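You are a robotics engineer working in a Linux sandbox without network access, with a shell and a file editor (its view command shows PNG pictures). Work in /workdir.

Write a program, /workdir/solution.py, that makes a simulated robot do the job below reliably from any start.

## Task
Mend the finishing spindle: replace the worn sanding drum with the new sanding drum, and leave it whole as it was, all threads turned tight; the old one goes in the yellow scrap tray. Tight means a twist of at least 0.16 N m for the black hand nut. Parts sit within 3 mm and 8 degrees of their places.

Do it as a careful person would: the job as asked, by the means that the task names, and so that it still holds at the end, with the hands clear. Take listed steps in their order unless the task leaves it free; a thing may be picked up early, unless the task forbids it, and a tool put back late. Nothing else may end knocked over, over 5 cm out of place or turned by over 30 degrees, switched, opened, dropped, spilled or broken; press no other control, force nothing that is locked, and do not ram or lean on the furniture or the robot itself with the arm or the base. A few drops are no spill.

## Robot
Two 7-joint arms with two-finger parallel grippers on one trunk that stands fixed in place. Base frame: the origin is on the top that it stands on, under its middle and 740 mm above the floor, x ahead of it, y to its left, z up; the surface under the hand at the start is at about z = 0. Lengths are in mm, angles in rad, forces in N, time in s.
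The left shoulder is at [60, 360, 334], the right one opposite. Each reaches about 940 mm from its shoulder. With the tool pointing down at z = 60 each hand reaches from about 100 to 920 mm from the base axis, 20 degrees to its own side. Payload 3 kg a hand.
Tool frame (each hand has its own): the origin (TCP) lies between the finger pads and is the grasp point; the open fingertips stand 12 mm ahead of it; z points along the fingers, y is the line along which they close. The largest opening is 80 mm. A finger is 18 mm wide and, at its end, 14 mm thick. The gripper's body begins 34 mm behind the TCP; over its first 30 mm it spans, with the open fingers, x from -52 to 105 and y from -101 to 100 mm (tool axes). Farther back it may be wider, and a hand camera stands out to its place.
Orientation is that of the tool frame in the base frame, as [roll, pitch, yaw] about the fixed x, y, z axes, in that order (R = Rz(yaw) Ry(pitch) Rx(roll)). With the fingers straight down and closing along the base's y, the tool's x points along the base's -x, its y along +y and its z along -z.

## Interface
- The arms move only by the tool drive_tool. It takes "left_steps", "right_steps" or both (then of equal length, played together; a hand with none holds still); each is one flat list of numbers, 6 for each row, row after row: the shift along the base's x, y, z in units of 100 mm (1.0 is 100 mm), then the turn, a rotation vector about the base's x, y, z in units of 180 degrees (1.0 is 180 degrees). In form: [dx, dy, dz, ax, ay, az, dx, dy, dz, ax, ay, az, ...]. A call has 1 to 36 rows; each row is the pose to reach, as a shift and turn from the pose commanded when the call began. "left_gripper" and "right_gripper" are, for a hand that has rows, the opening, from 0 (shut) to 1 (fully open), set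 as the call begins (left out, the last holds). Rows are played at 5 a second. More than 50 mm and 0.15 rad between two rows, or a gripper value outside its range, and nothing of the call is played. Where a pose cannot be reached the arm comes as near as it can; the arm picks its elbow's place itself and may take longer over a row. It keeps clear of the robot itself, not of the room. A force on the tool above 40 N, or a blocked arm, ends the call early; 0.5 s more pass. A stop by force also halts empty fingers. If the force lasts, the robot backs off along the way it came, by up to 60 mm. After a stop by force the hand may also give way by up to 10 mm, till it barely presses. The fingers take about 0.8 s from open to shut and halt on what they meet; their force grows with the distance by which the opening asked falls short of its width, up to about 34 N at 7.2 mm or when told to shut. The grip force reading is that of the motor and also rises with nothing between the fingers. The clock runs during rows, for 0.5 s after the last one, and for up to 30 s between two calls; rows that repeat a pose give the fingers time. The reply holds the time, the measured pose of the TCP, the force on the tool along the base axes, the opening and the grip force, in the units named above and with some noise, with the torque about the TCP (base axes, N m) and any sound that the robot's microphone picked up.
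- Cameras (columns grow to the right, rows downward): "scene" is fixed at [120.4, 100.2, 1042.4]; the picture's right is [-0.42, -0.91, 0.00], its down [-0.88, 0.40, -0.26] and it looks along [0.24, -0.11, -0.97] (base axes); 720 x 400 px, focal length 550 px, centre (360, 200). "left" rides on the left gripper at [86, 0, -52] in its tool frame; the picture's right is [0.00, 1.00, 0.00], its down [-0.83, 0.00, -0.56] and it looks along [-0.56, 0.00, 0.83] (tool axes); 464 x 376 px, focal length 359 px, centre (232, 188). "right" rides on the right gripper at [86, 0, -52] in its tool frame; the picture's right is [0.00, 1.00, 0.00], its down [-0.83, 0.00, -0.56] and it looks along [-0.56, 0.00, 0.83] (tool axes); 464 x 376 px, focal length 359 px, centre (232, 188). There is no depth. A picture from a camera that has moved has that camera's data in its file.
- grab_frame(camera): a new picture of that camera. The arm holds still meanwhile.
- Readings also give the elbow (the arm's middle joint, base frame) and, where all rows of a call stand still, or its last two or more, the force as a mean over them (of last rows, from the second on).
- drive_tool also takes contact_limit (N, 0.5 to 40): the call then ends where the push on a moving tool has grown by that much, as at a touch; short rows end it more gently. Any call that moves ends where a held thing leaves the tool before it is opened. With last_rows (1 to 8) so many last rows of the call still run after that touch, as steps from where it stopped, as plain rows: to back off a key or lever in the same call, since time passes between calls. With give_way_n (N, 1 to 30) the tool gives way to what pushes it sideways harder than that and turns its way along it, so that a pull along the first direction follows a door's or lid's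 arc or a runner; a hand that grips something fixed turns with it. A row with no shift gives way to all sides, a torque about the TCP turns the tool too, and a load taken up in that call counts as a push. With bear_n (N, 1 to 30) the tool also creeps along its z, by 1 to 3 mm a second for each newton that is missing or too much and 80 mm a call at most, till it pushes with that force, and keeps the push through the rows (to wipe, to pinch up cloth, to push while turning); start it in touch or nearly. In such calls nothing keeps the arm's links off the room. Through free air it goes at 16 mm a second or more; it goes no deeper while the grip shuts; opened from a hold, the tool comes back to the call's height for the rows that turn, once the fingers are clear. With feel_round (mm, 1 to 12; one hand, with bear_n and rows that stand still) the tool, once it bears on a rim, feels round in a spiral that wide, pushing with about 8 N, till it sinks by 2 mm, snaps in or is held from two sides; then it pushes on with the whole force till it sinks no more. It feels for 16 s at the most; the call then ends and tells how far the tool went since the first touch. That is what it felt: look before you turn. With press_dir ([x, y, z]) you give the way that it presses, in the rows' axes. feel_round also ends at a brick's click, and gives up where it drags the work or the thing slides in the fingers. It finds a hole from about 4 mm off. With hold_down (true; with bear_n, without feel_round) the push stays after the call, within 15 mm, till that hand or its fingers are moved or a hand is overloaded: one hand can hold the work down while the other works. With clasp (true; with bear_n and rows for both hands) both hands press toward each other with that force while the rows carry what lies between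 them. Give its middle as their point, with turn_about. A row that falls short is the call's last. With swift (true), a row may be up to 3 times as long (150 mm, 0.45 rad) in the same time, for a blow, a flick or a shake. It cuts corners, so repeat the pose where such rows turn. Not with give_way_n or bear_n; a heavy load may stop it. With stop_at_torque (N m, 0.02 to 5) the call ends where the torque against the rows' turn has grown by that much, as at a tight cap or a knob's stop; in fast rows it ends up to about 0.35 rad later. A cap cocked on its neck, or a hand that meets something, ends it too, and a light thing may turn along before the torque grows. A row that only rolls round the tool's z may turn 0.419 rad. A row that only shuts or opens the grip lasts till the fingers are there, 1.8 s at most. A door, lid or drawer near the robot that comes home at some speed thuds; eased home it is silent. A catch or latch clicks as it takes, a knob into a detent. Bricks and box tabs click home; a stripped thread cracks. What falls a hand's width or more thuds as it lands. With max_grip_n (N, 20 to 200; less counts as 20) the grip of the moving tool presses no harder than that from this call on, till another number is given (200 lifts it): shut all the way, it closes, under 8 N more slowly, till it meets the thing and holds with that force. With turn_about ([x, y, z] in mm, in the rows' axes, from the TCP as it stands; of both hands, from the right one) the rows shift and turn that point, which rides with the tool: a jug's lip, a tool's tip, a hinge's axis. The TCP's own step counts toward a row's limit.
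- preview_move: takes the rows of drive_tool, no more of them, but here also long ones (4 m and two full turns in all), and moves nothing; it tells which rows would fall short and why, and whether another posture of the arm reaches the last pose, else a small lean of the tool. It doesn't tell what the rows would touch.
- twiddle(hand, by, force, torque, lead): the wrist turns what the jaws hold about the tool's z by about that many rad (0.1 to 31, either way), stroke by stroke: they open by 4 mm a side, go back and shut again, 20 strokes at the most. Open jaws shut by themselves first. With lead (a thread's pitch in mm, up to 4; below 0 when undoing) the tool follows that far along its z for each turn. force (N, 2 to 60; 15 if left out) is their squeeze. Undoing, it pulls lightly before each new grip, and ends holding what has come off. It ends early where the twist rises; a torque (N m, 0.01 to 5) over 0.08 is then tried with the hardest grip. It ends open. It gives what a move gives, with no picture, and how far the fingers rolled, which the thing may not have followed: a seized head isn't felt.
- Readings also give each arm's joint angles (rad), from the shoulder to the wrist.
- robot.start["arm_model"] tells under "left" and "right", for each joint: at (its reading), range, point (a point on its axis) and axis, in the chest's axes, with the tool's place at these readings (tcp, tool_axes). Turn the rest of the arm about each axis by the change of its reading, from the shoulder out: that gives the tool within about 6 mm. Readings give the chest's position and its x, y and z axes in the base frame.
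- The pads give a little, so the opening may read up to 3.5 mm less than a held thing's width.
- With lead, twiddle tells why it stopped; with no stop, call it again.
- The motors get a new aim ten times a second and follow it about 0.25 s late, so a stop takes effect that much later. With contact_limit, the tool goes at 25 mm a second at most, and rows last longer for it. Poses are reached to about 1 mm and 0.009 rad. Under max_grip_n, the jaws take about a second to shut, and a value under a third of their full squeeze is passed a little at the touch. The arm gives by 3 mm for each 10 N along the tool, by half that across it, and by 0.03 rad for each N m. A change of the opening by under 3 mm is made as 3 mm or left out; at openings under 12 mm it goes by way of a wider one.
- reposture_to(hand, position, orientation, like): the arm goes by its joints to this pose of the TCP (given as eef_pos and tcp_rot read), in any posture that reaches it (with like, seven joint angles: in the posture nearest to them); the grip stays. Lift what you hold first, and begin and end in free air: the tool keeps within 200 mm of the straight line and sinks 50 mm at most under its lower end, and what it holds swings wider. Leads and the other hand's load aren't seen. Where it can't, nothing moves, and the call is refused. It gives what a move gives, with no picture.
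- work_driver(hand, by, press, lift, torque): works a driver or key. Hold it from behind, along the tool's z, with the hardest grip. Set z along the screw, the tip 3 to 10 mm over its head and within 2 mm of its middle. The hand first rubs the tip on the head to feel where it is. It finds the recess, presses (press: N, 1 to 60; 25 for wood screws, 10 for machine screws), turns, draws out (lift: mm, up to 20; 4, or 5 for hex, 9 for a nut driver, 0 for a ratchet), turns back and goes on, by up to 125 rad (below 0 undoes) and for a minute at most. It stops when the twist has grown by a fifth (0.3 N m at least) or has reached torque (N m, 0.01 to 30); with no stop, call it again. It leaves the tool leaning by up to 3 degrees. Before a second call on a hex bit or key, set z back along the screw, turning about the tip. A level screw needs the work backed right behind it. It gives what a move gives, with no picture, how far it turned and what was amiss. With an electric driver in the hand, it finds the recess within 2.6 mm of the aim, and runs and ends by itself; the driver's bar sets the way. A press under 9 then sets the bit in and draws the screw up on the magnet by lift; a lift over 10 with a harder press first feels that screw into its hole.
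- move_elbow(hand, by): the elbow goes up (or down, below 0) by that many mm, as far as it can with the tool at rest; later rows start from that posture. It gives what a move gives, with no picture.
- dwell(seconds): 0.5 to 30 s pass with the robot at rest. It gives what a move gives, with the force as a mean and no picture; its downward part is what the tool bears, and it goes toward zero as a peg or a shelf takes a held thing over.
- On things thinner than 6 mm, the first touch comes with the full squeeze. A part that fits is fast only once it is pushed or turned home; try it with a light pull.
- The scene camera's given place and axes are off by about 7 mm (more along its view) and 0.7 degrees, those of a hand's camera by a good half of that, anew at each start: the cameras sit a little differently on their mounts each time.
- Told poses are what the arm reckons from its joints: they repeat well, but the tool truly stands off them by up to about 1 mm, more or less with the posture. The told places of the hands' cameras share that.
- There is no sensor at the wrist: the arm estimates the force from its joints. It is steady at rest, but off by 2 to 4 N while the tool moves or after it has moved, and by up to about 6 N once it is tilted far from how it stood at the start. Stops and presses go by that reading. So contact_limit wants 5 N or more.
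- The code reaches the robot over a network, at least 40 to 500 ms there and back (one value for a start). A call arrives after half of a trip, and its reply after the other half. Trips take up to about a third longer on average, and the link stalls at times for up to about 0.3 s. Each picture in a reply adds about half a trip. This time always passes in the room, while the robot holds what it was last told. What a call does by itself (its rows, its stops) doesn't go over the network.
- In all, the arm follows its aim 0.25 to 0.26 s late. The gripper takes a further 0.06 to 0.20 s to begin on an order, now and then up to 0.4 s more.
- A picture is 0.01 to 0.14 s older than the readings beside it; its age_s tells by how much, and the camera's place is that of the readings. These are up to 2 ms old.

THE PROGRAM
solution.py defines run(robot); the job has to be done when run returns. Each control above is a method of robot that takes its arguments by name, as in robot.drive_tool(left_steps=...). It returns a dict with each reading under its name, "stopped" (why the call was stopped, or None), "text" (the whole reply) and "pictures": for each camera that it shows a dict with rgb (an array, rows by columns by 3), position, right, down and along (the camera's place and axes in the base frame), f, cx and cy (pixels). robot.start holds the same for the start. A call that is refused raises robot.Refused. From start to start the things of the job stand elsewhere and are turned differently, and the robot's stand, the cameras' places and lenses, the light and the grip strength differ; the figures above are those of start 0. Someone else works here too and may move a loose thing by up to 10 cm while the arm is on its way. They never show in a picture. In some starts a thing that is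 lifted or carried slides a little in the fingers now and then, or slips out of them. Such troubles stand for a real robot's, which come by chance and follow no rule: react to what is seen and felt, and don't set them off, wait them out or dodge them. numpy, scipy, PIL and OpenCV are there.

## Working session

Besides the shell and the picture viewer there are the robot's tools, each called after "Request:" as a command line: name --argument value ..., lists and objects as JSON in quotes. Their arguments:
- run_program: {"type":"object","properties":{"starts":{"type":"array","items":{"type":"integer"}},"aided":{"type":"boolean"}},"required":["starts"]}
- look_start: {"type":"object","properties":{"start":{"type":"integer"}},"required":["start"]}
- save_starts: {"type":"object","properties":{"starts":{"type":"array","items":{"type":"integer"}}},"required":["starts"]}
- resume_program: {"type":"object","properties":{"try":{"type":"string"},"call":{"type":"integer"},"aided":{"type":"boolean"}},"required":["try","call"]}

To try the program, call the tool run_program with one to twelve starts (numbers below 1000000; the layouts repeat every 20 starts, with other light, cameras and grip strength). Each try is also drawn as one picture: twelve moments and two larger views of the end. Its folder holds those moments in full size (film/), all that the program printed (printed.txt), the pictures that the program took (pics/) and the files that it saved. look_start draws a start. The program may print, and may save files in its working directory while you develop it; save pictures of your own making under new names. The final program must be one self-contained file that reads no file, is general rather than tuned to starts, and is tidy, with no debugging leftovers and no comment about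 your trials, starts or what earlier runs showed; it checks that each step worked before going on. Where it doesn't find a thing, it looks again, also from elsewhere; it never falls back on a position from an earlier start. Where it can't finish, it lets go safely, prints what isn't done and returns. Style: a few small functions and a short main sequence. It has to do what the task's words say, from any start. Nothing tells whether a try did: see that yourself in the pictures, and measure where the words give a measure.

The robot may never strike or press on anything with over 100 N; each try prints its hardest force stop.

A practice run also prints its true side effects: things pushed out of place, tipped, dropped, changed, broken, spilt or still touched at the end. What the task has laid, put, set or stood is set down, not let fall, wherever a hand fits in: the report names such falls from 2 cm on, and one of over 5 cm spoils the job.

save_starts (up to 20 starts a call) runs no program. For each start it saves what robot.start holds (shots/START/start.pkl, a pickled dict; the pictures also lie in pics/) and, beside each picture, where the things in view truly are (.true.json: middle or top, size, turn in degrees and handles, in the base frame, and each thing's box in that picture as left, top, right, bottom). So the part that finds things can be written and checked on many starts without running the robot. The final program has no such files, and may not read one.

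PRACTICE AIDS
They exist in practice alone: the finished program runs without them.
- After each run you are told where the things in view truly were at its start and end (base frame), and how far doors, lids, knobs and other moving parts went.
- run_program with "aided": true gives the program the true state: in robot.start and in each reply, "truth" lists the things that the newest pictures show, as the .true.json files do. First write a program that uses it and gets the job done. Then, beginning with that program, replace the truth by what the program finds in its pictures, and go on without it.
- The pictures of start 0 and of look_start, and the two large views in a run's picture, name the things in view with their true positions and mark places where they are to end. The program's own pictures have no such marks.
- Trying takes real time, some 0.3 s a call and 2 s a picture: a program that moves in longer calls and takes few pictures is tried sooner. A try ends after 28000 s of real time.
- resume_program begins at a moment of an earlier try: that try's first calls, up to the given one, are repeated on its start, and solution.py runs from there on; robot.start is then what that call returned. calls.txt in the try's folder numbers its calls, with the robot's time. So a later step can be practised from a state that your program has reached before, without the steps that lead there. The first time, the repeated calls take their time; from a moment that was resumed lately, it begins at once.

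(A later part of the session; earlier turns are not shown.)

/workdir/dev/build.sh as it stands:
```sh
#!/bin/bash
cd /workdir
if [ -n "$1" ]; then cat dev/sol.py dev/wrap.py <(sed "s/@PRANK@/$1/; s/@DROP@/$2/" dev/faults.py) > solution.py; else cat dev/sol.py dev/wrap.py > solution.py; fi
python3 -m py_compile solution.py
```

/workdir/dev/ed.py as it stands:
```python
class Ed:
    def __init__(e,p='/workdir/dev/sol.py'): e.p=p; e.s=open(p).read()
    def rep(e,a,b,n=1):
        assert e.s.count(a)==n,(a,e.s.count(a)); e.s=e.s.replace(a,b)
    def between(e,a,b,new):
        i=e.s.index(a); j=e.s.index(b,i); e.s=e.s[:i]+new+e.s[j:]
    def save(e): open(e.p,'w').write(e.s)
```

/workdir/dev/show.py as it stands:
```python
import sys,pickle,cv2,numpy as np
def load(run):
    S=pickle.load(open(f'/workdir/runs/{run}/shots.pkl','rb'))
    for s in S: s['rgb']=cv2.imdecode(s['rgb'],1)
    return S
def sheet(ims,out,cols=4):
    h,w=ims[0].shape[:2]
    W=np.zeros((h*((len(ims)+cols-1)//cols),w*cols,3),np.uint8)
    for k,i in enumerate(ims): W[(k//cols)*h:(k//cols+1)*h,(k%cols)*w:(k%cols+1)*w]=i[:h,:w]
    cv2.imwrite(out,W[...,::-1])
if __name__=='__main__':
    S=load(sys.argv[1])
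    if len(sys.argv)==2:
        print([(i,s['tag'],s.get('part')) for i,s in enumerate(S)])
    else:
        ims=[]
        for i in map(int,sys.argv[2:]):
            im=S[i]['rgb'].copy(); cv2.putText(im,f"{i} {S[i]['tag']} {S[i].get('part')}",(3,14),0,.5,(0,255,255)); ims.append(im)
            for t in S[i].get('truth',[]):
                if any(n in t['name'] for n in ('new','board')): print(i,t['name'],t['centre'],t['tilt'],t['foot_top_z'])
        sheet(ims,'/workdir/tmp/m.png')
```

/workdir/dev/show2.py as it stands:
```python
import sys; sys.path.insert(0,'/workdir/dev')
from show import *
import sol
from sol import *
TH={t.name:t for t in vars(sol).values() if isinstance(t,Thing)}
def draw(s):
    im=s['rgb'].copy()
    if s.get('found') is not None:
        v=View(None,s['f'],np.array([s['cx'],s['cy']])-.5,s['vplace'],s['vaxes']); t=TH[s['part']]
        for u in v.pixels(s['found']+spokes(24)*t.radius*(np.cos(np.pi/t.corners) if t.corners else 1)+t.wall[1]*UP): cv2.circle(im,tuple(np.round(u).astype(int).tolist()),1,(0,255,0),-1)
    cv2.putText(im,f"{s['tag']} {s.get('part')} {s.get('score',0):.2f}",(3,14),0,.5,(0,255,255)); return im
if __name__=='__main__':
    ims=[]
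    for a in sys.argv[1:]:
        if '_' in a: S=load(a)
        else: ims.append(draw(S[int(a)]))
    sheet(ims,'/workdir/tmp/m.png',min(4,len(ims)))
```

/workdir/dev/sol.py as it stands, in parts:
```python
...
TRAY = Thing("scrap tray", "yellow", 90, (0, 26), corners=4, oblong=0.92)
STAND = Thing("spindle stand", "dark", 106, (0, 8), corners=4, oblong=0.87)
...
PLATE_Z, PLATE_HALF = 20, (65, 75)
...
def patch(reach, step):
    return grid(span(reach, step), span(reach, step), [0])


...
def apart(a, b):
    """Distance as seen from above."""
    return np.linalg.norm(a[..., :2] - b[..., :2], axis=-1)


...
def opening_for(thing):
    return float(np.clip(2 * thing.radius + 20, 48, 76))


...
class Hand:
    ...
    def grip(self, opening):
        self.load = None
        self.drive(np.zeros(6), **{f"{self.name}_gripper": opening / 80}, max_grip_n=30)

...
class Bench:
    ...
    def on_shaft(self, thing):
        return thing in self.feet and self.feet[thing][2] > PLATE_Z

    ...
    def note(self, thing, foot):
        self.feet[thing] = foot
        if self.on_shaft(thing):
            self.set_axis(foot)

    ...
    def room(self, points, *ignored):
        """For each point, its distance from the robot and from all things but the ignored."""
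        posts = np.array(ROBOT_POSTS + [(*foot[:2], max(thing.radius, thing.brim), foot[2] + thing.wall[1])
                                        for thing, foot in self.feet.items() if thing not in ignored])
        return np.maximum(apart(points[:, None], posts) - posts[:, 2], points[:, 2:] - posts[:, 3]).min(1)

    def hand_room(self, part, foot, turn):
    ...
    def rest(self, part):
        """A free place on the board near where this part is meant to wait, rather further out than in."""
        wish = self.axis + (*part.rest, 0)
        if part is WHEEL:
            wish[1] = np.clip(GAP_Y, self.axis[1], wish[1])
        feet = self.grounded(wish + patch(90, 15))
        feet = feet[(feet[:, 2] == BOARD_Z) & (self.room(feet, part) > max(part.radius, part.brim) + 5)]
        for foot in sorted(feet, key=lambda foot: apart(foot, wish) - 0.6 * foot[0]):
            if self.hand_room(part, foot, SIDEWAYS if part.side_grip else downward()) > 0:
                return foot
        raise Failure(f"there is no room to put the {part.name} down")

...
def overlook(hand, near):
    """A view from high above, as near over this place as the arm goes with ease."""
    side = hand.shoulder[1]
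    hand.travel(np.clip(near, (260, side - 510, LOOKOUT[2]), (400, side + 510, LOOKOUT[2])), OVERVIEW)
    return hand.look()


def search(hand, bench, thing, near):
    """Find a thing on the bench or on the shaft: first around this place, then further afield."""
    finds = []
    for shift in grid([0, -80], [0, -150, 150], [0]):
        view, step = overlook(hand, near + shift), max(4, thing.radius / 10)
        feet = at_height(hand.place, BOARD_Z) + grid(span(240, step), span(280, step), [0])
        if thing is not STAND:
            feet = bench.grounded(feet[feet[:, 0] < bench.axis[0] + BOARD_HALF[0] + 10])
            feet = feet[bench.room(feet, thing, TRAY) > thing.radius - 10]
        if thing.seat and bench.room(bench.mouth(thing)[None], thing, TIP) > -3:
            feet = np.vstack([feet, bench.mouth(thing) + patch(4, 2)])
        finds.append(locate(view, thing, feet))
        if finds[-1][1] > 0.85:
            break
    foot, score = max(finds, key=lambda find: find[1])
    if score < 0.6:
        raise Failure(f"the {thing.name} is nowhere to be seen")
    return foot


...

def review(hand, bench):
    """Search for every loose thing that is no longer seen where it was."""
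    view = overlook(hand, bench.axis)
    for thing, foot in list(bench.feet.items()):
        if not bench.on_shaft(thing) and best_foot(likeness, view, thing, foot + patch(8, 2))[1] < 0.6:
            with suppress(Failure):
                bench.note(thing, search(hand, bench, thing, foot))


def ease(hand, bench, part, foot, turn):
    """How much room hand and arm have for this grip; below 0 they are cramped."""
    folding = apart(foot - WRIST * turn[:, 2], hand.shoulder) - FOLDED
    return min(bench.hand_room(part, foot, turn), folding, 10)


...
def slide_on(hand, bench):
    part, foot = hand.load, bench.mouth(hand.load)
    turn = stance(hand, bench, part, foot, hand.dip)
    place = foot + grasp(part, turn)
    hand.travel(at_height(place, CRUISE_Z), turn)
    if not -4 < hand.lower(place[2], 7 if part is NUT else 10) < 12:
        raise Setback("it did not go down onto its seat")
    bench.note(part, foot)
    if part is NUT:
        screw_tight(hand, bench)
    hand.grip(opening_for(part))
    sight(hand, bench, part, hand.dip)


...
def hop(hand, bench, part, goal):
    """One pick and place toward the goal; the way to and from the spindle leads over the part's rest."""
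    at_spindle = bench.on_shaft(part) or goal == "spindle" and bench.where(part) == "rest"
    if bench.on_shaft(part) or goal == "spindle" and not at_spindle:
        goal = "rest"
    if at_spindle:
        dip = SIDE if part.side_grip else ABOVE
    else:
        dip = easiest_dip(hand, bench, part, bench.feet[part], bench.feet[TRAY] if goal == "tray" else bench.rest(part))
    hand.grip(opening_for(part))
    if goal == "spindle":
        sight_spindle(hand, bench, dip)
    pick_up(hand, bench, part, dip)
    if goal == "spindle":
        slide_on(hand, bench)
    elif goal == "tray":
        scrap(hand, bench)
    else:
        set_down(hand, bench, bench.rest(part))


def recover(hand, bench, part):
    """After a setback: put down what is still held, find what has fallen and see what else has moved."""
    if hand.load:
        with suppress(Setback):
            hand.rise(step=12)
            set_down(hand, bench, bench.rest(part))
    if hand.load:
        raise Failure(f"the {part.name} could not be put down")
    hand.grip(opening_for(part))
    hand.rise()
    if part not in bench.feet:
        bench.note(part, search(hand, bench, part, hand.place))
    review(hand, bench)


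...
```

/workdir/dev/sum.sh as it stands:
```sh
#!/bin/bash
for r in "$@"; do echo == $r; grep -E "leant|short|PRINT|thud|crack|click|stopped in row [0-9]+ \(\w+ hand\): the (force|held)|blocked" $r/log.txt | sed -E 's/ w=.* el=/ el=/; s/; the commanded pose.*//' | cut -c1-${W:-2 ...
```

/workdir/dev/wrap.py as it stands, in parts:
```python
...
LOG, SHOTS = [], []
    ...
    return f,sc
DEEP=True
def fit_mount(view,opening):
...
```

Request:
run_program --starts '[4,15,0]' --aided true

```text
start 4: the program ran to its end; ended at 1037 s after 534 calls; force stops 0; side effects: none; picture: runs/031_start4/film.png
truly, at the start (base frame, mm): new sanding drum middle [205.0, -120.0, 29.0], turned 142.0 degrees; polishing brush wheel middle [270.0, 10.0, 104.0], turned -90.0 degrees; steel flange middle [270.0, 10.0, 126.0], turned -90.0 degrees; black hand nut middle [270.0, 10.0, 141.0], turned -90.0 degrees; scrap tray top [325.0, -165.0, 16.0], turned -90.0 degrees; spindle leaflet middle [539.0, -6.0, 133.0], turned -90.0 degrees; yellow scrap tray middle [325.0, -165.0, 25.0], turned -90.0 degrees; orange buffing cloth middle [386.0, -419.0, 15.0], its own corners [[335.0, -399.0, 1.0], [272.0, -452.0, 12.0], [486.0, -387.0, 1.0], [444.0, -318.0, 1.0]], 30% lying open; spindle stand middle [270.0, 10.0, 77.0], turned -90.0 degrees; spindle board middle [270.0, 10.0, 6.0], turned -90.0 degrees
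truly, at the end (base frame, mm): new sanding drum middle [313.0, 183.0, 37.0], turned 156.0 degrees; brass spacer middle [314.0, 115.0, 19.0], turned -26.0 degrees; polishing brush wheel middle [152.0, 171.0, 30.0], turned -90.0 degrees; steel flange middle [302.0, 176.0, 16.0], turned -97.0 degrees; black hand nut middle [383.0, 226.0, 22.0], turned -92.0 degrees; worn sanding drum middle [319.0, -166.0, 33.0], turned -112.0 degrees; scrap tray top [325.0, -165.0, 16.0], turned -90.0 degrees; blue work t-shirt middle [382.0, 493.0, 44.0], its own corners (two of the hem, then the upper outer ends) [[288.0, 485.0, 4.0], [392.0, 512.0, 2.0], [301.0, 364.0, 12.0], [313.0, 552.0, 1.0]], the middle of its top edge [492.0, 461.0, 4.0], 12% lying open; orange buffing cloth middle [386.0, -419.0, 15.0], its own corners [[335.0, -399.0, 1.0], [272.0, -452.0, 12.0], [486.0, -387.0, 1.0], [444.0, -318.0, 1.0]], 30% lying open
Stopped: the new drum did not get to the spindle. Not done: new drum to the spindle, spacer to the spindle, brush wheel to the spindle, flange to the spindle, hand nut to the spindle

start 15: the program ran to its end; ended at 845 s after 386 calls; force stops 2, the hardest at 58 N; side effects: none; picture: runs/031_start15/film.png
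truly, at the start (base frame, mm): new sanding drum middle [183.0, -25.0, 29.0], turned 53.0 degrees; polishing brush wheel middle [320.0, 160.0, 104.0], turned -90.0 degrees; steel flange middle [320.0, 160.0, 126.0], turned -90.0 degrees; black hand nut middle [320.0, 160.0, 141.0], turned -90.0 degrees; worn sanding drum middle [320.0, 160.0, 55.0], turned -90.0 degrees; scrap tray top [375.0, -15.0, 16.0], turned -90.0 degrees; spindle leaflet middle [584.0, 169.0, 133.0], turned -92.0 degrees; yellow scrap tray middle [375.0, -15.0, 25.0], turned -90.0 degrees; blue work t-shirt middle [432.0, 643.0, 44.0], its own corners (two of the hem, then the upper outer ends) [[338.0, 635.0, 4.0], [443.0, 661.0, 2.0], [351.0, 514.0, 12.0], [363.0, 702.0, 1.0]], the middle of its top edge [542.0, 611.0, 4.0], 12% lying open; orange buffing cloth middle [436.0, -269.0, 15.0], its own corners [[385.0, -249.0, 1.0], [322.0, -302.0, 12.0], [536.0, -237.0, 1.0], [494.0, -168.0, 1.0]], 30% lying open; spindle stand middle [320.0, 160.0, 77.0], turned -90.0 degrees
truly, at the end (base frame, mm): new sanding drum middle [183.0, -25.0, 29.0], turned 53.0 degrees; brass spacer middle [365.0, 266.0, 19.0], turned -90.0 degrees; polishing brush wheel middle [202.0, 171.0, 30.0], turned -90.0 degrees; steel flange middle [433.0, 295.0, 16.0], turned -84.0 degrees; black hand nut middle [433.0, 375.0, 22.0], turned -113.0 degrees; worn sanding drum middle [320.0, 160.0, 55.0], turned -90.0 degrees; scrap tray top [375.0, -15.0, 16.0], turned -90.0 degrees; blue work t-shirt middle [432.0, 643.0, 44.0], its own corners (two of the hem, then the upper outer ends) [[338.0, 635.0, 4.0], [443.0, 661.0, 2.0], [351.0, 514.0, 12.0], [363.0, 702.0, 1.0]], the middle of its top edge [542.0, 611.0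, 4.0], 12% lying open; orange buffing cloth middle [436.0, -269.0, 15.0], its own corners [[385.0, -249.0, 1.0], [322.0, -302.0, 12.0], [536.0, -237.0, 1.0], [494.0, -168.0, 1.0]], 30% lying open
Stopped: the spacer did not get to the rest. Not done: spacer to the rest, worn drum to the tray, new drum to the spindle, spacer to the spindle, brush wheel to the spindle, flange to the spindle, hand nut to the spindle

start 0: the program ran to its end; ended at 412 s after 158 calls; force stops 0; side effects: none; picture: runs/031_start0/film.png
truly, at the start (base frame, mm): new sanding drum middle [296.0, -122.0, 29.0], turned -14.0 degrees; polishing brush wheel middle [370.0, 60.0, 104.0], turned -90.0 degrees; steel flange middle [370.0, 60.0, 126.0], turned -90.0 degrees; black hand nut middle [370.0, 60.0, 141.0], turned -90.0 degrees; scrap tray top [425.0, -115.0, 16.0], turned -90.0 degrees; spindle leaflet middle [630.0, 60.0, 133.0], turned -90.0 degrees; orange buffing cloth middle [486.0, -369.0, 15.0], its own corners [[435.0, -349.0, 1.0], [372.0, -402.0, 12.0], [586.0, -337.0, 1.0], [544.0, -268.0, 1.0]], 30% lying open; yellow scrap tray middle [425.0, -115.0, 25.0], turned -90.0 degrees; blue work t-shirt middle [482.0, 543.0, 44.0], its own corners (two of the hem, then the upper outer ends) [[388.0, 535.0, 4.0], [492.0, 562.0, 2.0], [401.0, 414.0, 12.0], [413.0, 602.0, 1.0]], the middle of its top edge [592.0, 511.0, 4.0], 12% lying open
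truly, at the end (base frame, mm): new sanding drum middle [296.0, -122.0, 29.0], turned -14.0 degrees; brass spacer middle [415.0, 165.0, 19.0], turned -90.0 degrees; polishing brush wheel middle [252.0, 170.0, 30.0], turned -90.0 degrees; steel flange middle [481.0, 194.0, 16.0], turned -86.0 degrees; black hand nut middle [405.0, 266.0, 22.0], turned -90.0 degrees; worn sanding drum middle [419.0, 235.0, 41.0], turned -80.0 degrees; scrap tray top [425.0, -115.0, 16.0], turned -90.0 degrees; blue work t-shirt middle [482.0, 543.0, 44.0], its own corners (two of the hem, then the upper outer ends) [[388.0, 535.0, 4.0], [492.0, 562.0, 2.0], [401.0, 414.0, 12.0], [413.0, 602.0, 1.0]], the middle of its top edge [592.0, 511.0, 4.0], 12% lying open; orange buffing cloth middle [486.0, -369.0, 15.0], its own corners [[435.0, -349.0, 1.0], [372.0, -402.0, 12.0], [586.0, -337.0, 1.0], [544.0, -268.0, 1.0]], 30% lying open
Stopped: the worn drum could not be put down. Not done: worn drum to the tray, new drum to the spindle, spacer to the spindle, brush wheel to the spindle, flange to the spindle, hand nut to the spindle
```

```bash
cd /workdir && dev/sum.sh runs/031_*
```

```text
== runs/031_start0
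PRINT [prank hand nut [486. 276.  12.] -> [409. 263.  12.] dip 90]
PRINT worn drum: it did not come to stand where it should; trying again
PRINT Stopped: the worn drum could not be put down. Not done: worn drum to the tray, new drum to the spindle, spacer to the spindle, brush wheel to the spindle, flange to the spindle, hand nut to the spindle
== runs/031_start15
PRINT [prank spacer [365. 266.  12.] -> [302. 328.  12.] dip 58]
PRINT spacer: the left hand met something; trying again
PRINT spacer: the left hand met something; trying again
187 t=514.7 left drive p=[366.1, 265.6, 36.2] el=[207 342 625] lim ['stops so far: 1, the hardest at 40 N', 'stopped in row 8 (left hand): the force on the tool passed its limit at 40 N (the readings are from a
PRINT spacer: the left hand met something; trying again
PRINT spacer: the left hand met something; trying again
236 t=595.6 left drive p=[365.3, 265.5, 36.3] el=[211 351 624] lim ['stops so far: 2, the hardest at 58 N', 'stopped in row 8 (left hand): the force on the tool passed its limit at 58 N (the readings are from a
PRINT spacer: the left hand met something; trying again
PRINT spacer: the left hand met something; trying again
PRINT spacer: the left hand met something; trying again
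PRINT spacer: the left hand met something; trying again
PRINT spacer: the left hand met something; trying again
PRINT Stopped: the spacer did not get to the rest. Not done: spacer to the rest, worn drum to the tray, new drum to the spindle, spacer to the spindle, brush wheel to the spindle, flange to the spindle, hand nu
== runs/031_start4
PRINT [prank flange [383. 146.  12.] -> [302. 175.  12.] dip 90]
PRINT new drum: it did not go down onto its seat; trying again
PRINT [prank new drum [322. 190.  12.] -> [245. 222.  12.] dip 58]
PRINT new drum: it was not where it had been; trying again
PRINT new drum: it did not go down onto its seat; trying again
PRINT new drum: it did not go down onto its seat; trying again
PRINT new drum: it did not go down onto its seat; trying again
PRINT new drum: it did not go down onto its seat; trying again
PRINT new drum: it did not go down onto its seat; trying again
PRINT Stopped: the new drum did not get to the spindle. Not done: new drum to the spindle, spacer to the spindle, brush wheel to the spindle, flange to the spindle, hand nut to the spindle
```

```bash
cd /workdir && awk '/prank spacer/{f=1} f&&n++<22' runs/031_start15/log.txt | cut -c1-250; ls runs/031_start15/film
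```

```text
PRINT [prank spacer [365. 266.  12.] -> [302. 328.  12.] dip 58]
116 t=395.9 left drive p=[374.0, 314.4, 64.3] w=47.6 gf=0.1 F=[0.6, -0.2, 2.0] q=[-0.2  0.3 -0.   2.7  1.1  1.   0.2] el=[217 393 618]  
117 t=397.9 left drive p=[373.2, 314.4, 199.9] w=47.6 gf=0.0 F=[-0.6, 0.1, 2.2] q=[-0.2 -0.2 -0.   2.8  0.8  1.2  0.6] el=[ 74 367 660]  
118 t=401.3 left drive p=[396.6, 265.9, 200.3] w=47.6 gf=0.1 F=[-2.7, 0.0, 0.5] q=[ 0.  -0.1  0.2  2.5  0.1  1.3  0.1] el=[122 342 654]  
119 t=403.3 left drive p=[396.4, 266.5, 77.5] w=47.6 gf=0.0 F=[-0.3, 0.2, 1.0] q=[0.  0.2 0.2 2.5 0.1 0.9 0.2] el=[215 342 621]  
120 t=404.8 left drive p=[396.5, 266.7, 79.1] w=47.6 gf=0.0 F=[-1.3, -0.4, 0.5] q=[0.  0.2 0.2 2.5 0.1 0.9 0.2] el=[214 342 621]  
  SEE #17 near spacer like 1.00 at [366.1 266.3  12. ] err [1.1 0.3] true ([365.0, 266.0, 19.0], 0)
122 t=406.9 left drive p=[396.5, 266.7, 79.1] w=47.6 gf=0.1 F=[-1.3, -0.4, 0.5] q=[0.  0.2 0.2 2.5 0.1 0.9 0.2] el=[214 342 621]  
123 t=408.3 left drive p=[396.2, 265.2, 77.8] w=47.6 gf=0.1 F=[-2.8, 0.4, 0.5] q=[0.  0.2 0.2 2.5 0.1 1.  0.1] el=[216 342 620]  
124 t=411.4 left drive p=[373.2, 266.7, 39.2] w=47.6 gf=0.2 F=[-2.5, 0.4, 1.4] q=[0.  0.3 0.2 2.6 0.1 0.8 0.2] el=[236 340 608] lim 
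PRINT spacer: the left hand met something; trying again
125 t=412.6 left drive p=[373.2, 266.7, 39.2] w=47.6 gf=0.1 F=[-2.6, 0.3, 1.0] q=[0.  0.3 0.2 2.6 0.1 0.8 0.2] el=[236 340 608]  
126 t=414.8 left drive p=[372.3, 266.4, 200.0] w=47.6 gf=0.0 F=[-2.2, -0.5, -0.3] q=[ 0.  -0.1  0.2  2.5  0.1  1.3  0.1] el=[100 342 658]  
127 t=417.4 left drive p=[320.8, 160.8, 380.1] w=47.6 gf=0.1 F=[-1.1, -1.0, -0.3] q=[ 0.1 -0.5  0.3  2.4  0.3  1.7  0.4] el=[-13 346 652]  
129 t=420.8 left drive p=[400.4, 376.2, 379.8] w=47.6 gf=0.0 F=[-1.9, -1.2, 1.1] q=[-0.  -0.3  0.   2.3 -0.   1.7 -0. ] el=[ 31 358 659]  
130 t=422.2 left drive p=[400.0, 374.4, 380.0] w=47.6 gf=0.1 F=[-2.2, -1.6, -1.0] q=[-0.  -0.3  0.   2.3 -0.   1.7 -0. ] el=[ 31 358 659]  
  SEE #19 search hand nut like 1.00 at [435.1 376.7  12. ] err [2.1 1.7] true ([433.0, 375.0, 22.0], 0)
132 t=425.4 left drive p=[400.1, 295.3, 380.5] w=47.6 gf=0.1 F=[-1.0, 0.0, -1.7] q=[ 0.  -0.3  0.1  2.3  0.1  1.7  0.1] el=[ 35 352 660]  
133 t=427.0 left drive p=[400.1, 295.7, 379.3] w=47.6 gf=0.0 F=[-1.9, -0.5, -0.3] q=[ 0.  -0.3  0.1  2.3  0.1  1.7  0.1] el=[ 35 352 660]  
  SEE #20 search flange like 0.98 at [434.6 297.4  12. ] err [1.6 2.4] true ([433.0, 295.0, 16.0], 0)
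135 t=430.1 left drive p=[259.4, 170.5, 380.5] w=47.6 gf=0.1 F=[-1.7, -0.1, 0.4] q=[ 0.2 -0.7  0.3  2.5  0.4  1.7  0.4] el=[-77 358 631]  
136 t=431.5 left drive p=[259.9, 170.4, 380.4] w=47.6 gf=0.1 F=[-1.3, 0.0, -0.4] q=[ 0.2 -0.7  0.3  2.5  0.4  1.7  0.4] el=[-74 358 632]  
00_0s.png
01_19s.png
02_40s.png
03_177s.png
04_266s.png
05_316s.png
06_392s.png
07_466s.png
08_546s.png
09_640s.png
10_749s.png
11_845s.png
```

```bash
cd /workdir && grep -n "near spacer" runs/031_start15/log.txt | head -4; python3 dev/show2.py 031_start15 16 17 18 19
```

```text
94:  SEE #15 near spacer like 0.90 at [320.6 161.   72. ] err [0.6 1. ] true ([320.0, 160.0, 79.0], 0)
111:  SEE #16 near spacer like 1.00 at [365.3 266.3  12. ] err [0.3 0.3] true ([365.0, 266.0, 19.0], 0)
118:  SEE #17 near spacer like 1.00 at [366.1 266.3  12. ] err [1.1 0.3] true ([365.0, 266.0, 19.0], 0)
152:  SEE #27 near spacer like 1.00 at [365.9 265.7  12. ] err [ 0.9 -0.3] true ([365.0, 266.0, 19.0], 0)
```

View /workdir/tmp/m.png

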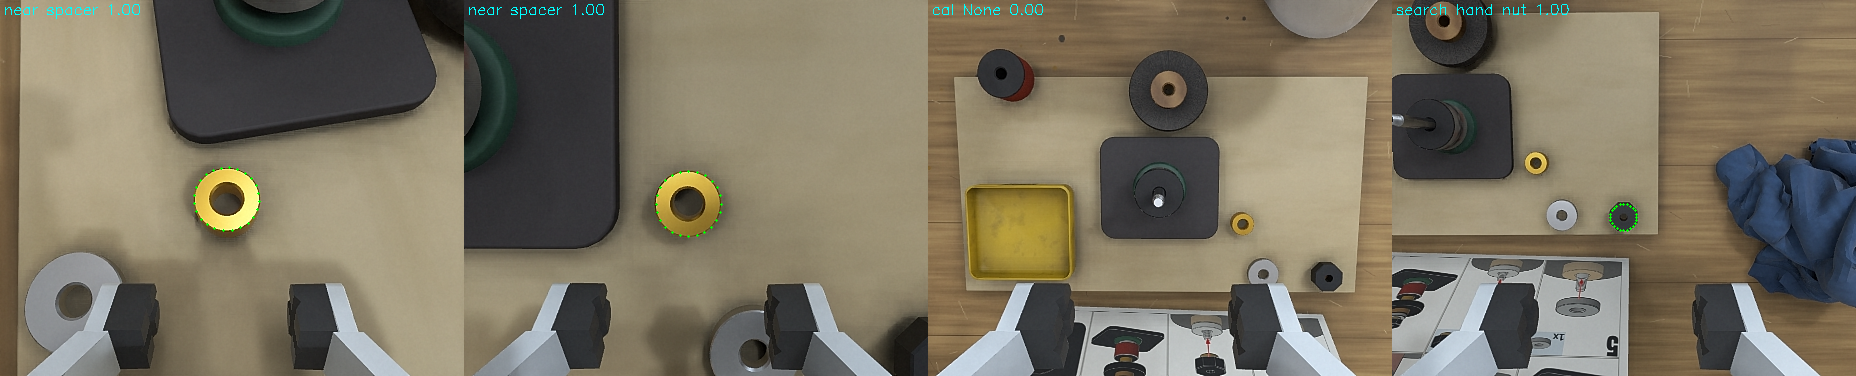

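```bash
cd /workdir && python3 - <<'E'
import sys; sys.path.insert(0,'/workdir/dev')
from ed import Ed
e=Ed()
e.rep('''        return np.maximum(apart(points[:, None], posts) - posts[:, 2], points[:, 2:] - posts[:, 3]).min(1)
''','''        room = np.maximum(apart(points[:, None], posts) - posts[:, 2], points[:, 2:] - posts[:, 3]).min(1)
        off_plate = (np.abs(points - self.axis) - (*PLATE_HALF, PLATE_Z)).max(1)
        return room if STAND in ignored else np.minimum(room, off_plate)
''')
e.rep('bench.room(feet, thing, TRAY) > thing.radius - 10','bench.room(feet, thing, TRAY, STAND) > thing.radius - 10')
e.rep('> max(part.radius, part.brim) + 5)]','> max(part.radius, part.brim) + 4)]')
e.rep('def search(hand, bench, thing, near):','def search(hand, bench, thing, near, least=0.6):')
e.rep('if score < 0.6:','if score < least:')
e.between('def review(','def ease(','''def review(hand, bench, near):
    """Check that the loose things around a place are still where they were; search for those that are not."""
    view = overlook(hand, near)
    for thing, foot in list(bench.feet.items()):
        if apart(foot, near) < 200 and not bench.on_shaft(thing):
            if best_foot(likeness, view, thing, foot + patch(8, 2))[1] < 0.6:
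                with suppress(Failure):
                    bench.note(thing, search(hand, bench, thing, foot, least=0.8))


''')
e.rep('''find what has fallen and see what else has moved."""''','''rise with an open hand, and find what has fallen."""''')
e.rep('''    review(hand, bench)
''','')
e.rep('''over the part's rest."""
''','''over the part's rest."""
    hand.grip(opening_for(part))
    review(hand, bench, bench.rest(part))
''')
e.rep('''    hand.grip(opening_for(part))
    if goal == "spindle":
        sight_spindle''','''    if goal == "spindle":
        sight_spindle''')
e.save()
w=Ed('/workdir/dev/wrap.py')
w.rep("DEEP=True","""_review,_best=review,best_foot
INREV=[0]
def review(*a):
    INREV[0]=1
    try: _review(*a)
    finally: INREV[0]=0
def best_foot(rate,view,thing,feet):
    r=_best(rate,view,thing,feet)
    if INREV[0] and len(feet)==81: LOG.append(f"  REV #{len(SHOTS)-1} {thing.name} {r[1]:.2f}")
    return r""")
w.save()
E
python3 dev/plan.py | cut -c1-260; dev/build.sh 0.8 0
```

```text
(370, 60) han 0/9>0/10 | fla 0/2>0/10 | bru 0/10>0/10[-118.  110.] | spa s>s | wor s>s | wor 0/10>0/10 | new 0/10>0/10 | new s>s | spa s>s | bru 0/10>0/10 | fla 0/10>0/2 | han 0/10>0/9
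(370, 160) han 0/9>0/10 | fla 0/2>0/10 | bru 0/10>0/10[-118.   10.] | spa s>s | wor s>s | wor 0/10>0/10 | new 0/10>0/10 | new s>s | spa s>s | bru 0/10>0/10 | fla 0/10>0/2 | han 0/10>0/9
(270, 10) han 0/9>0/10 | fla 0/2>0/10 | bru 0/10>0/10[-118.  160.] | spa s>s | wor s>s | wor 0/6>0/10 | new 10/10>0/6 | new s>s | spa s>s | bru 0/10>0/10 | fla 0/10>0/2 | han 0/10>0/9
(320, 160) han 0/9>0/10 | fla 0/2>0/10 | bru 0/10>0/10[-118.   10.] | spa s>s | wor s>s | wor 0/6>0/10 | new 20/10>0/6 | new s>s | spa s>s | bru 0/10>0/10 | fla 0/10>0/2 | han 0/10>0/9
(320, -40) han 0/9>0/10 | fla 0/2>0/10 | bru 0/10>0/10[-118.  210.] | spa s>s | wor s>s | wor 0/10>0/10 | new 0/10>0/10 | new s>s | spa s>s | bru 0/10>0/10 | fla 0/10>0/2 | han 0/10>0/9
(370, -40) han 0/9>0/10 | fla 0/2>0/10 | bru 0/10>0/10[-118.  210.] | spa s>s | wor s>s | wor 0/10>0/10 | new 0/10>0/10 | new s>s | spa s>s | bru 0/10>0/10 | fla 0/10>0/2 | han 0/10>0/9
(270, 160) han 0/-10>0/10 | fla 0/-10>0/10 | bru 0/10>0/10[-118.   10.] | spa s>s | wor s>s | worL 0/10>0/10 | newL 0/10>0/10 | new s>s | spa s>s | bru 0/10>0/10 | fla 0/10>0/-10 | han 0/10>0/-10
(270, 110) han 0/9>0/10 | fla 0/2>0/10 | bru 0/10>0/10[-118.   60.] | spa s>s | wor s>s | worL 0/10>0/10 | newL 0/10>0/10 | new s>s | spa s>s | bru 0/10>0/10 | fla 0/10>0/2 | han 0/10>0/9
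(270, 60) han 0/9>0/10 | fla 0/2>0/10 | bru 0/10>0/10[-118.  110.] | spa s>s | wor s>s | worL 0/10>0/10 | newL 0/10>0/10 | new s>s | spa s>s | bru 0/10>0/10 | fla 0/10>0/2 | han 0/10>0/9
(320, 110) han 0/9>0/10 | fla 0/2>0/10 | bru 0/10>0/10[-118.   60.] | spa s>s | wor s>s | wor 0/10>0/10 | new 0/10>0/10 | new s>s | spa s>s | bru 0/10>0/10 | fla 0/10>0/2 | han 0/10>0/9
```

Request:
run_program --starts '[4,15,0]' --aided true

```text
start 4: the program ran to its end; ended at 781 s after 374 calls; force stops 1, the hardest at 71 N; side effects: none; picture: runs/032_start4/film.png
truly, at the start (base frame, mm): new sanding drum middle [205.0, -120.0, 29.0], turned 142.0 degrees; polishing brush wheel middle [270.0, 10.0, 104.0], turned -90.0 degrees; steel flange middle [270.0, 10.0, 126.0], turned -90.0 degrees; black hand nut middle [270.0, 10.0, 141.0], turned -90.0 degrees; scrap tray top [325.0, -165.0, 16.0], turned -90.0 degrees; spindle leaflet middle [539.0, -6.0, 133.0], turned -90.0 degrees; yellow scrap tray middle [325.0, -165.0, 25.0], turned -90.0 degrees; orange buffing cloth middle [386.0, -419.0, 15.0], its own corners [[335.0, -399.0, 1.0], [272.0, -452.0, 12.0], [486.0, -387.0, 1.0], [444.0, -318.0, 1.0]], 30% lying open; spindle stand middle [270.0, 10.0, 77.0], turned -90.0 degrees; spindle board middle [270.0, 10.0, 6.0], turned -90.0 degrees
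truly, at the end (base frame, mm): new sanding drum middle [270.0, 11.0, 55.0], turned 101.0 degrees; brass spacer middle [270.0, 10.0, 79.0], turned -76.0 degrees; polishing brush wheel middle [152.0, 170.0, 30.0], turned -90.0 degrees; steel flange middle [383.0, 145.0, 16.0], turned -90.0 degrees; black hand nut middle [333.0, 254.0, 22.0], turned -93.0 degrees; worn sanding drum middle [327.0, -165.0, 33.0], turned -42.0 degrees; scrap tray top [325.0, -165.0, 16.0], turned -90.0 degrees; blue work t-shirt middle [382.0, 493.0, 44.0], its own corners (two of the hem, then the upper outer ends) [[288.0, 485.0, 4.0], [392.0, 512.0, 2.0], [301.0, 364.0, 12.0], [313.0, 552.0, 1.0]], the middle of its top edge [492.0, 461.0, 4.0], 12% lying open; orange buffing cloth middle [386.0, -419.0, 15.0], its own corners [[335.0, -399.0, 1.0], [272.0, -452.0, 12.0], [486.0, -387.0, 1.0], [444.0, -318.0, 1.0]], 30% lying open
Stopped: the right hand cannot reach [151. 170. 200.]. Not done: brush wheel to the spindle, flange to the spindle, hand nut to the spindle

start 15: the program ran to its end; ended at 1205 s after 550 calls; force stops 0; side effects: none; picture: runs/032_start15/film.png
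truly, at the start (base frame, mm): new sanding drum middle [183.0, -25.0, 29.0], turned 53.0 degrees; polishing brush wheel middle [320.0, 160.0, 104.0], turned -90.0 degrees; steel flange middle [320.0, 160.0, 126.0], turned -90.0 degrees; black hand nut middle [320.0, 160.0, 141.0], turned -90.0 degrees; worn sanding drum middle [320.0, 160.0, 55.0], turned -90.0 degrees; scrap tray top [375.0, -15.0, 16.0], turned -90.0 degrees; spindle leaflet middle [584.0, 169.0, 133.0], turned -92.0 degrees; yellow scrap tray middle [375.0, -15.0, 25.0], turned -90.0 degrees; blue work t-shirt middle [432.0, 643.0, 44.0], its own corners (two of the hem, then the upper outer ends) [[338.0, 635.0, 4.0], [443.0, 661.0, 2.0], [351.0, 514.0, 12.0], [363.0, 702.0, 1.0]], the middle of its top edge [542.0, 611.0, 4.0], 12% lying open; orange buffing cloth middle [436.0, -269.0, 15.0], its own corners [[385.0, -249.0, 1.0], [322.0, -302.0, 12.0], [536.0, -237.0, 1.0], [494.0, -168.0, 1.0]], 30% lying open; spindle stand middle [320.0, 160.0, 77.0], turned -90.0 degrees
truly, at the end (base frame, mm): new sanding drum middle [320.0, 160.0, 55.0], turned 37.0 degrees; brass spacer middle [321.0, 160.0, 79.0], turned -76.0 degrees; polishing brush wheel middle [194.0, 210.0, 30.0], turned -90.0 degrees; steel flange middle [429.0, 244.0, 16.0], turned -89.0 degrees; black hand nut middle [432.0, 375.0, 22.0], turned -98.0 degrees; worn sanding drum middle [375.0, -16.0, 33.0], turned -85.0 degrees; scrap tray top [375.0, -15.0, 16.0], turned -90.0 degrees; blue work t-shirt middle [432.0, 643.0, 44.0], its own corners (two of the hem, then the upper outer ends) [[338.0, 635.0, 4.0], [443.0, 661.0, 2.0], [351.0, 514.0, 12.0], [363.0, 702.0, 1.0]], the middle of its top edge [542.0, 611.0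, 4.0], 12% lying open; orange buffing cloth middle [436.0, -269.0, 15.0], its own corners [[385.0, -249.0, 1.0], [322.0, -302.0, 12.0], [536.0, -237.0, 1.0], [494.0, -168.0, 1.0]], 30% lying open
Stopped: the right hand cannot reach [190. 223. 200.]. Not done: brush wheel to the spindle, flange to the spindle, hand nut to the spindle

start 0: the program ran to its end; ended at 1290 s after 646 calls; force stops 0; side effects: none; picture: runs/032_start0/film.png
truly, at the start (base frame, mm): new sanding drum middle [296.0, -122.0, 29.0], turned -14.0 degrees; polishing brush wheel middle [370.0, 60.0, 104.0], turned -90.0 degrees; steel flange middle [370.0, 60.0, 126.0], turned -90.0 degrees; black hand nut middle [370.0, 60.0, 141.0], turned -90.0 degrees; scrap tray top [425.0, -115.0, 16.0], turned -90.0 degrees; spindle leaflet middle [630.0, 60.0, 133.0], turned -90.0 degrees; orange buffing cloth middle [486.0, -369.0, 15.0], its own corners [[435.0, -349.0, 1.0], [372.0, -402.0, 12.0], [586.0, -337.0, 1.0], [544.0, -268.0, 1.0]], 30% lying open; yellow scrap tray middle [425.0, -115.0, 25.0], turned -90.0 degrees; blue work t-shirt middle [482.0, 543.0, 44.0], its own corners (two of the hem, then the upper outer ends) [[388.0, 535.0, 4.0], [492.0, 562.0, 2.0], [401.0, 414.0, 12.0], [413.0, 602.0, 1.0]], the middle of its top edge [592.0, 511.0, 4.0], 12% lying open
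truly, at the end (base frame, mm): polishing brush wheel middle [367.0, 72.0, 104.0], turned -102.0 degrees; steel flange middle [366.0, 72.0, 126.0], turned -98.0 degrees; black hand nut middle [366.0, 72.0, 141.0], turned -95.0 degrees; worn sanding drum middle [425.0, -115.0, 33.0], turned -89.0 degrees; scrap tray top [425.0, -115.0, 16.0], turned -90.0 degrees; blue work t-shirt middle [482.0, 543.0, 44.0], its own corners (two of the hem, then the upper outer ends) [[388.0, 535.0, 4.0], [492.0, 562.0, 2.0], [401.0, 414.0, 12.0], [413.0, 602.0, 1.0]], the middle of its top edge [592.0, 511.0, 4.0], 12% lying open; orange buffing cloth middle [486.0, -369.0, 15.0], its own corners [[435.0, -349.0, 1.0], [372.0, -402.0, 12.0], [586.0, -337.0, 1.0], [544.0, -268.0, 1.0]], 30% lying open
The new drum is fitted, the nut is tight and the worn drum is in the scrap tray.
```

```bash
cd /workdir && dev/sum.sh runs/032_*; grep -h REV runs/032_*/log.txt | awk '$NF<0.9' | tr '\n' ';'
```

```text
== runs/032_start0
PRINT [prank spacer [416. 167.  12.] -> [372. 192.  12.] dip 90]
PRINT [prank worn drum [415. 243.  12.] -> [337. 273.  12.] dip 58]
PRINT [prank new drum [415. 242.  12.] -> [390. 300.  12.] dip 90]
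339 t=683.1 left drive p=[372.8, 191.3, 200.3] el=[-33 256 629]  ['heard: thud', 'stopped in row 16 (left hand): the held thing left the tool
PRINT spacer: it slipped out of the fingers; trying again
PRINT [prank brush wheel [251. 170.  12.] -> [252. 267.  12.] dip 90]
484 t=903.2 left drive p=[484.2, 196.1, 160.7] el=[ 85 179 605]  ['heard: thud', 'stopped in row 12 (left hand): the held thing left the tool
PRINT flange: it slipped out of the fingers; trying again
PRINT [prank flange [485. 197.  12.] -> [425. 234.  12.] dip 90]
PRINT [prank hand nut [486. 275.  12.] -> [432. 276.  12.] dip 90]
PRINT The new drum is fitted, the nut is tight and the worn drum is in the scrap tray.
== runs/032_start15
PRINT [prank flange [431. 295.  12.] -> [429. 244.  12.] dip 90]
PRINT [prank worn drum [365. 341.  12.] -> [275. 318.  12.] dip 58]
PRINT new drum: it was not where it had been; trying again
PRINT [prank new drum [365. 341.  12.] -> [310. 335.  12.] dip 58]
PRINT brush wheel: the fingers missed it; trying again
PRINT brush wheel: the fingers missed it; trying again
PRINT brush wheel: the fingers missed it; trying again
PRINT brush wheel: the fingers missed it; trying again
PRINT brush wheel: the fingers missed it; trying again
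PRINT brush wheel: the fingers missed it; trying again
PRINT brush wheel: it was not where it had been; trying again
PRINT [prank brush wheel [203. 172.  12.] -> [190. 223.  12.] dip 90]
542 t=1182.8 right drive p=[193.5, 209.2, 200.0] el=[ 134 -209  614]  ['right hand out of reach, approached as far as the arm can: row 2 (row 2: the arm would meet the other arm; short by 15.0 mm and 0.0 rad)']
543 t=1184.0 right drive p=[193.4, 209.0, 200.0] el=[ 134 -209  614]  ['right hand out of reach, approached as far as the arm can: row 1 (row 1: the arm would meet the other arm; short by 15.0 mm and 0.0 rad)']
PRINT Stopped: the right hand cannot reach [190. 223. 200.]. Not done: brush wheel to the spindle, flange to the spindle, hand nut to the spindle
== runs/032_start4
PRINT [prank hand nut [385. 226.  12.] -> [333. 254.  12.] dip 58]
PRINT [prank worn drum [344. 206.  12.] -> [266. 232.  12.] dip 58]
PRINT [prank new drum [344. 207.  12.] -> [273. 216.  12.] dip 58]
PRINT [prank spacer [314. 115.  12.] -> [244. 150.  12.] dip 58]
334 t=709.2 left drive p=[323.5, 87.3, 96.6] el=[ 57 159 591]  ['stops so far: 1, the hardest at 71 N', 'stopped in row 5 (left hand): the force on the tool passed its limit at 71 N (the readings are from after
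PRINT spacer: the left hand met something; trying again
PRINT [prank brush wheel [151. 170.  12.] -> [197. 214.  12.] dip 90]
368 t=770.2 right drive p=[158.7, 149.3, 204.5] el=[ 121 -257  638]  ['right hand out of reach, approached as far as the arm can: row 23 (row 23: the arm would meet the other arm; short by 23.0 mm and 0.017 rad
369 t=771.1 right drive p=[157.8, 151.3, 204.8] el=[ 122 -256  637]  ['right hand out of reach, approached as far as the arm can: row 1 (row 1: the arm would meet the other arm; short by 22.0 mm and 0.017 rad)'
PRINT Stopped: the right hand cannot reach [151. 170. 200.]. Not done: brush wheel to the spindle, flange to the spindle, hand nut to the spindle
  REV #23 spacer 0.00;  REV #29 worn drum 0.00;  REV #40 new drum 0.00;  REV #60 brush wheel 0.02;  REV #74 flange 0.00;  REV #84 hand nut 0.00;  REV #20 flange 0.00;  REV #21 brush wheel 0.47;  REV #35 worn drum 0.00;  REV #53 new drum 0.02;  REV #61 brush wheel 0.47;  REV #11 hand nut 0.00;  REV #24 brush wheel 0.72;  REV #29 brush wheel 0.75;  REV #29 worn drum 0.00;  REV #35 brush wheel 0.72;  REV #40 brush wheel 0.81;  REV #40 new drum 0.01;  REV #44 brush wheel 0.78;
```

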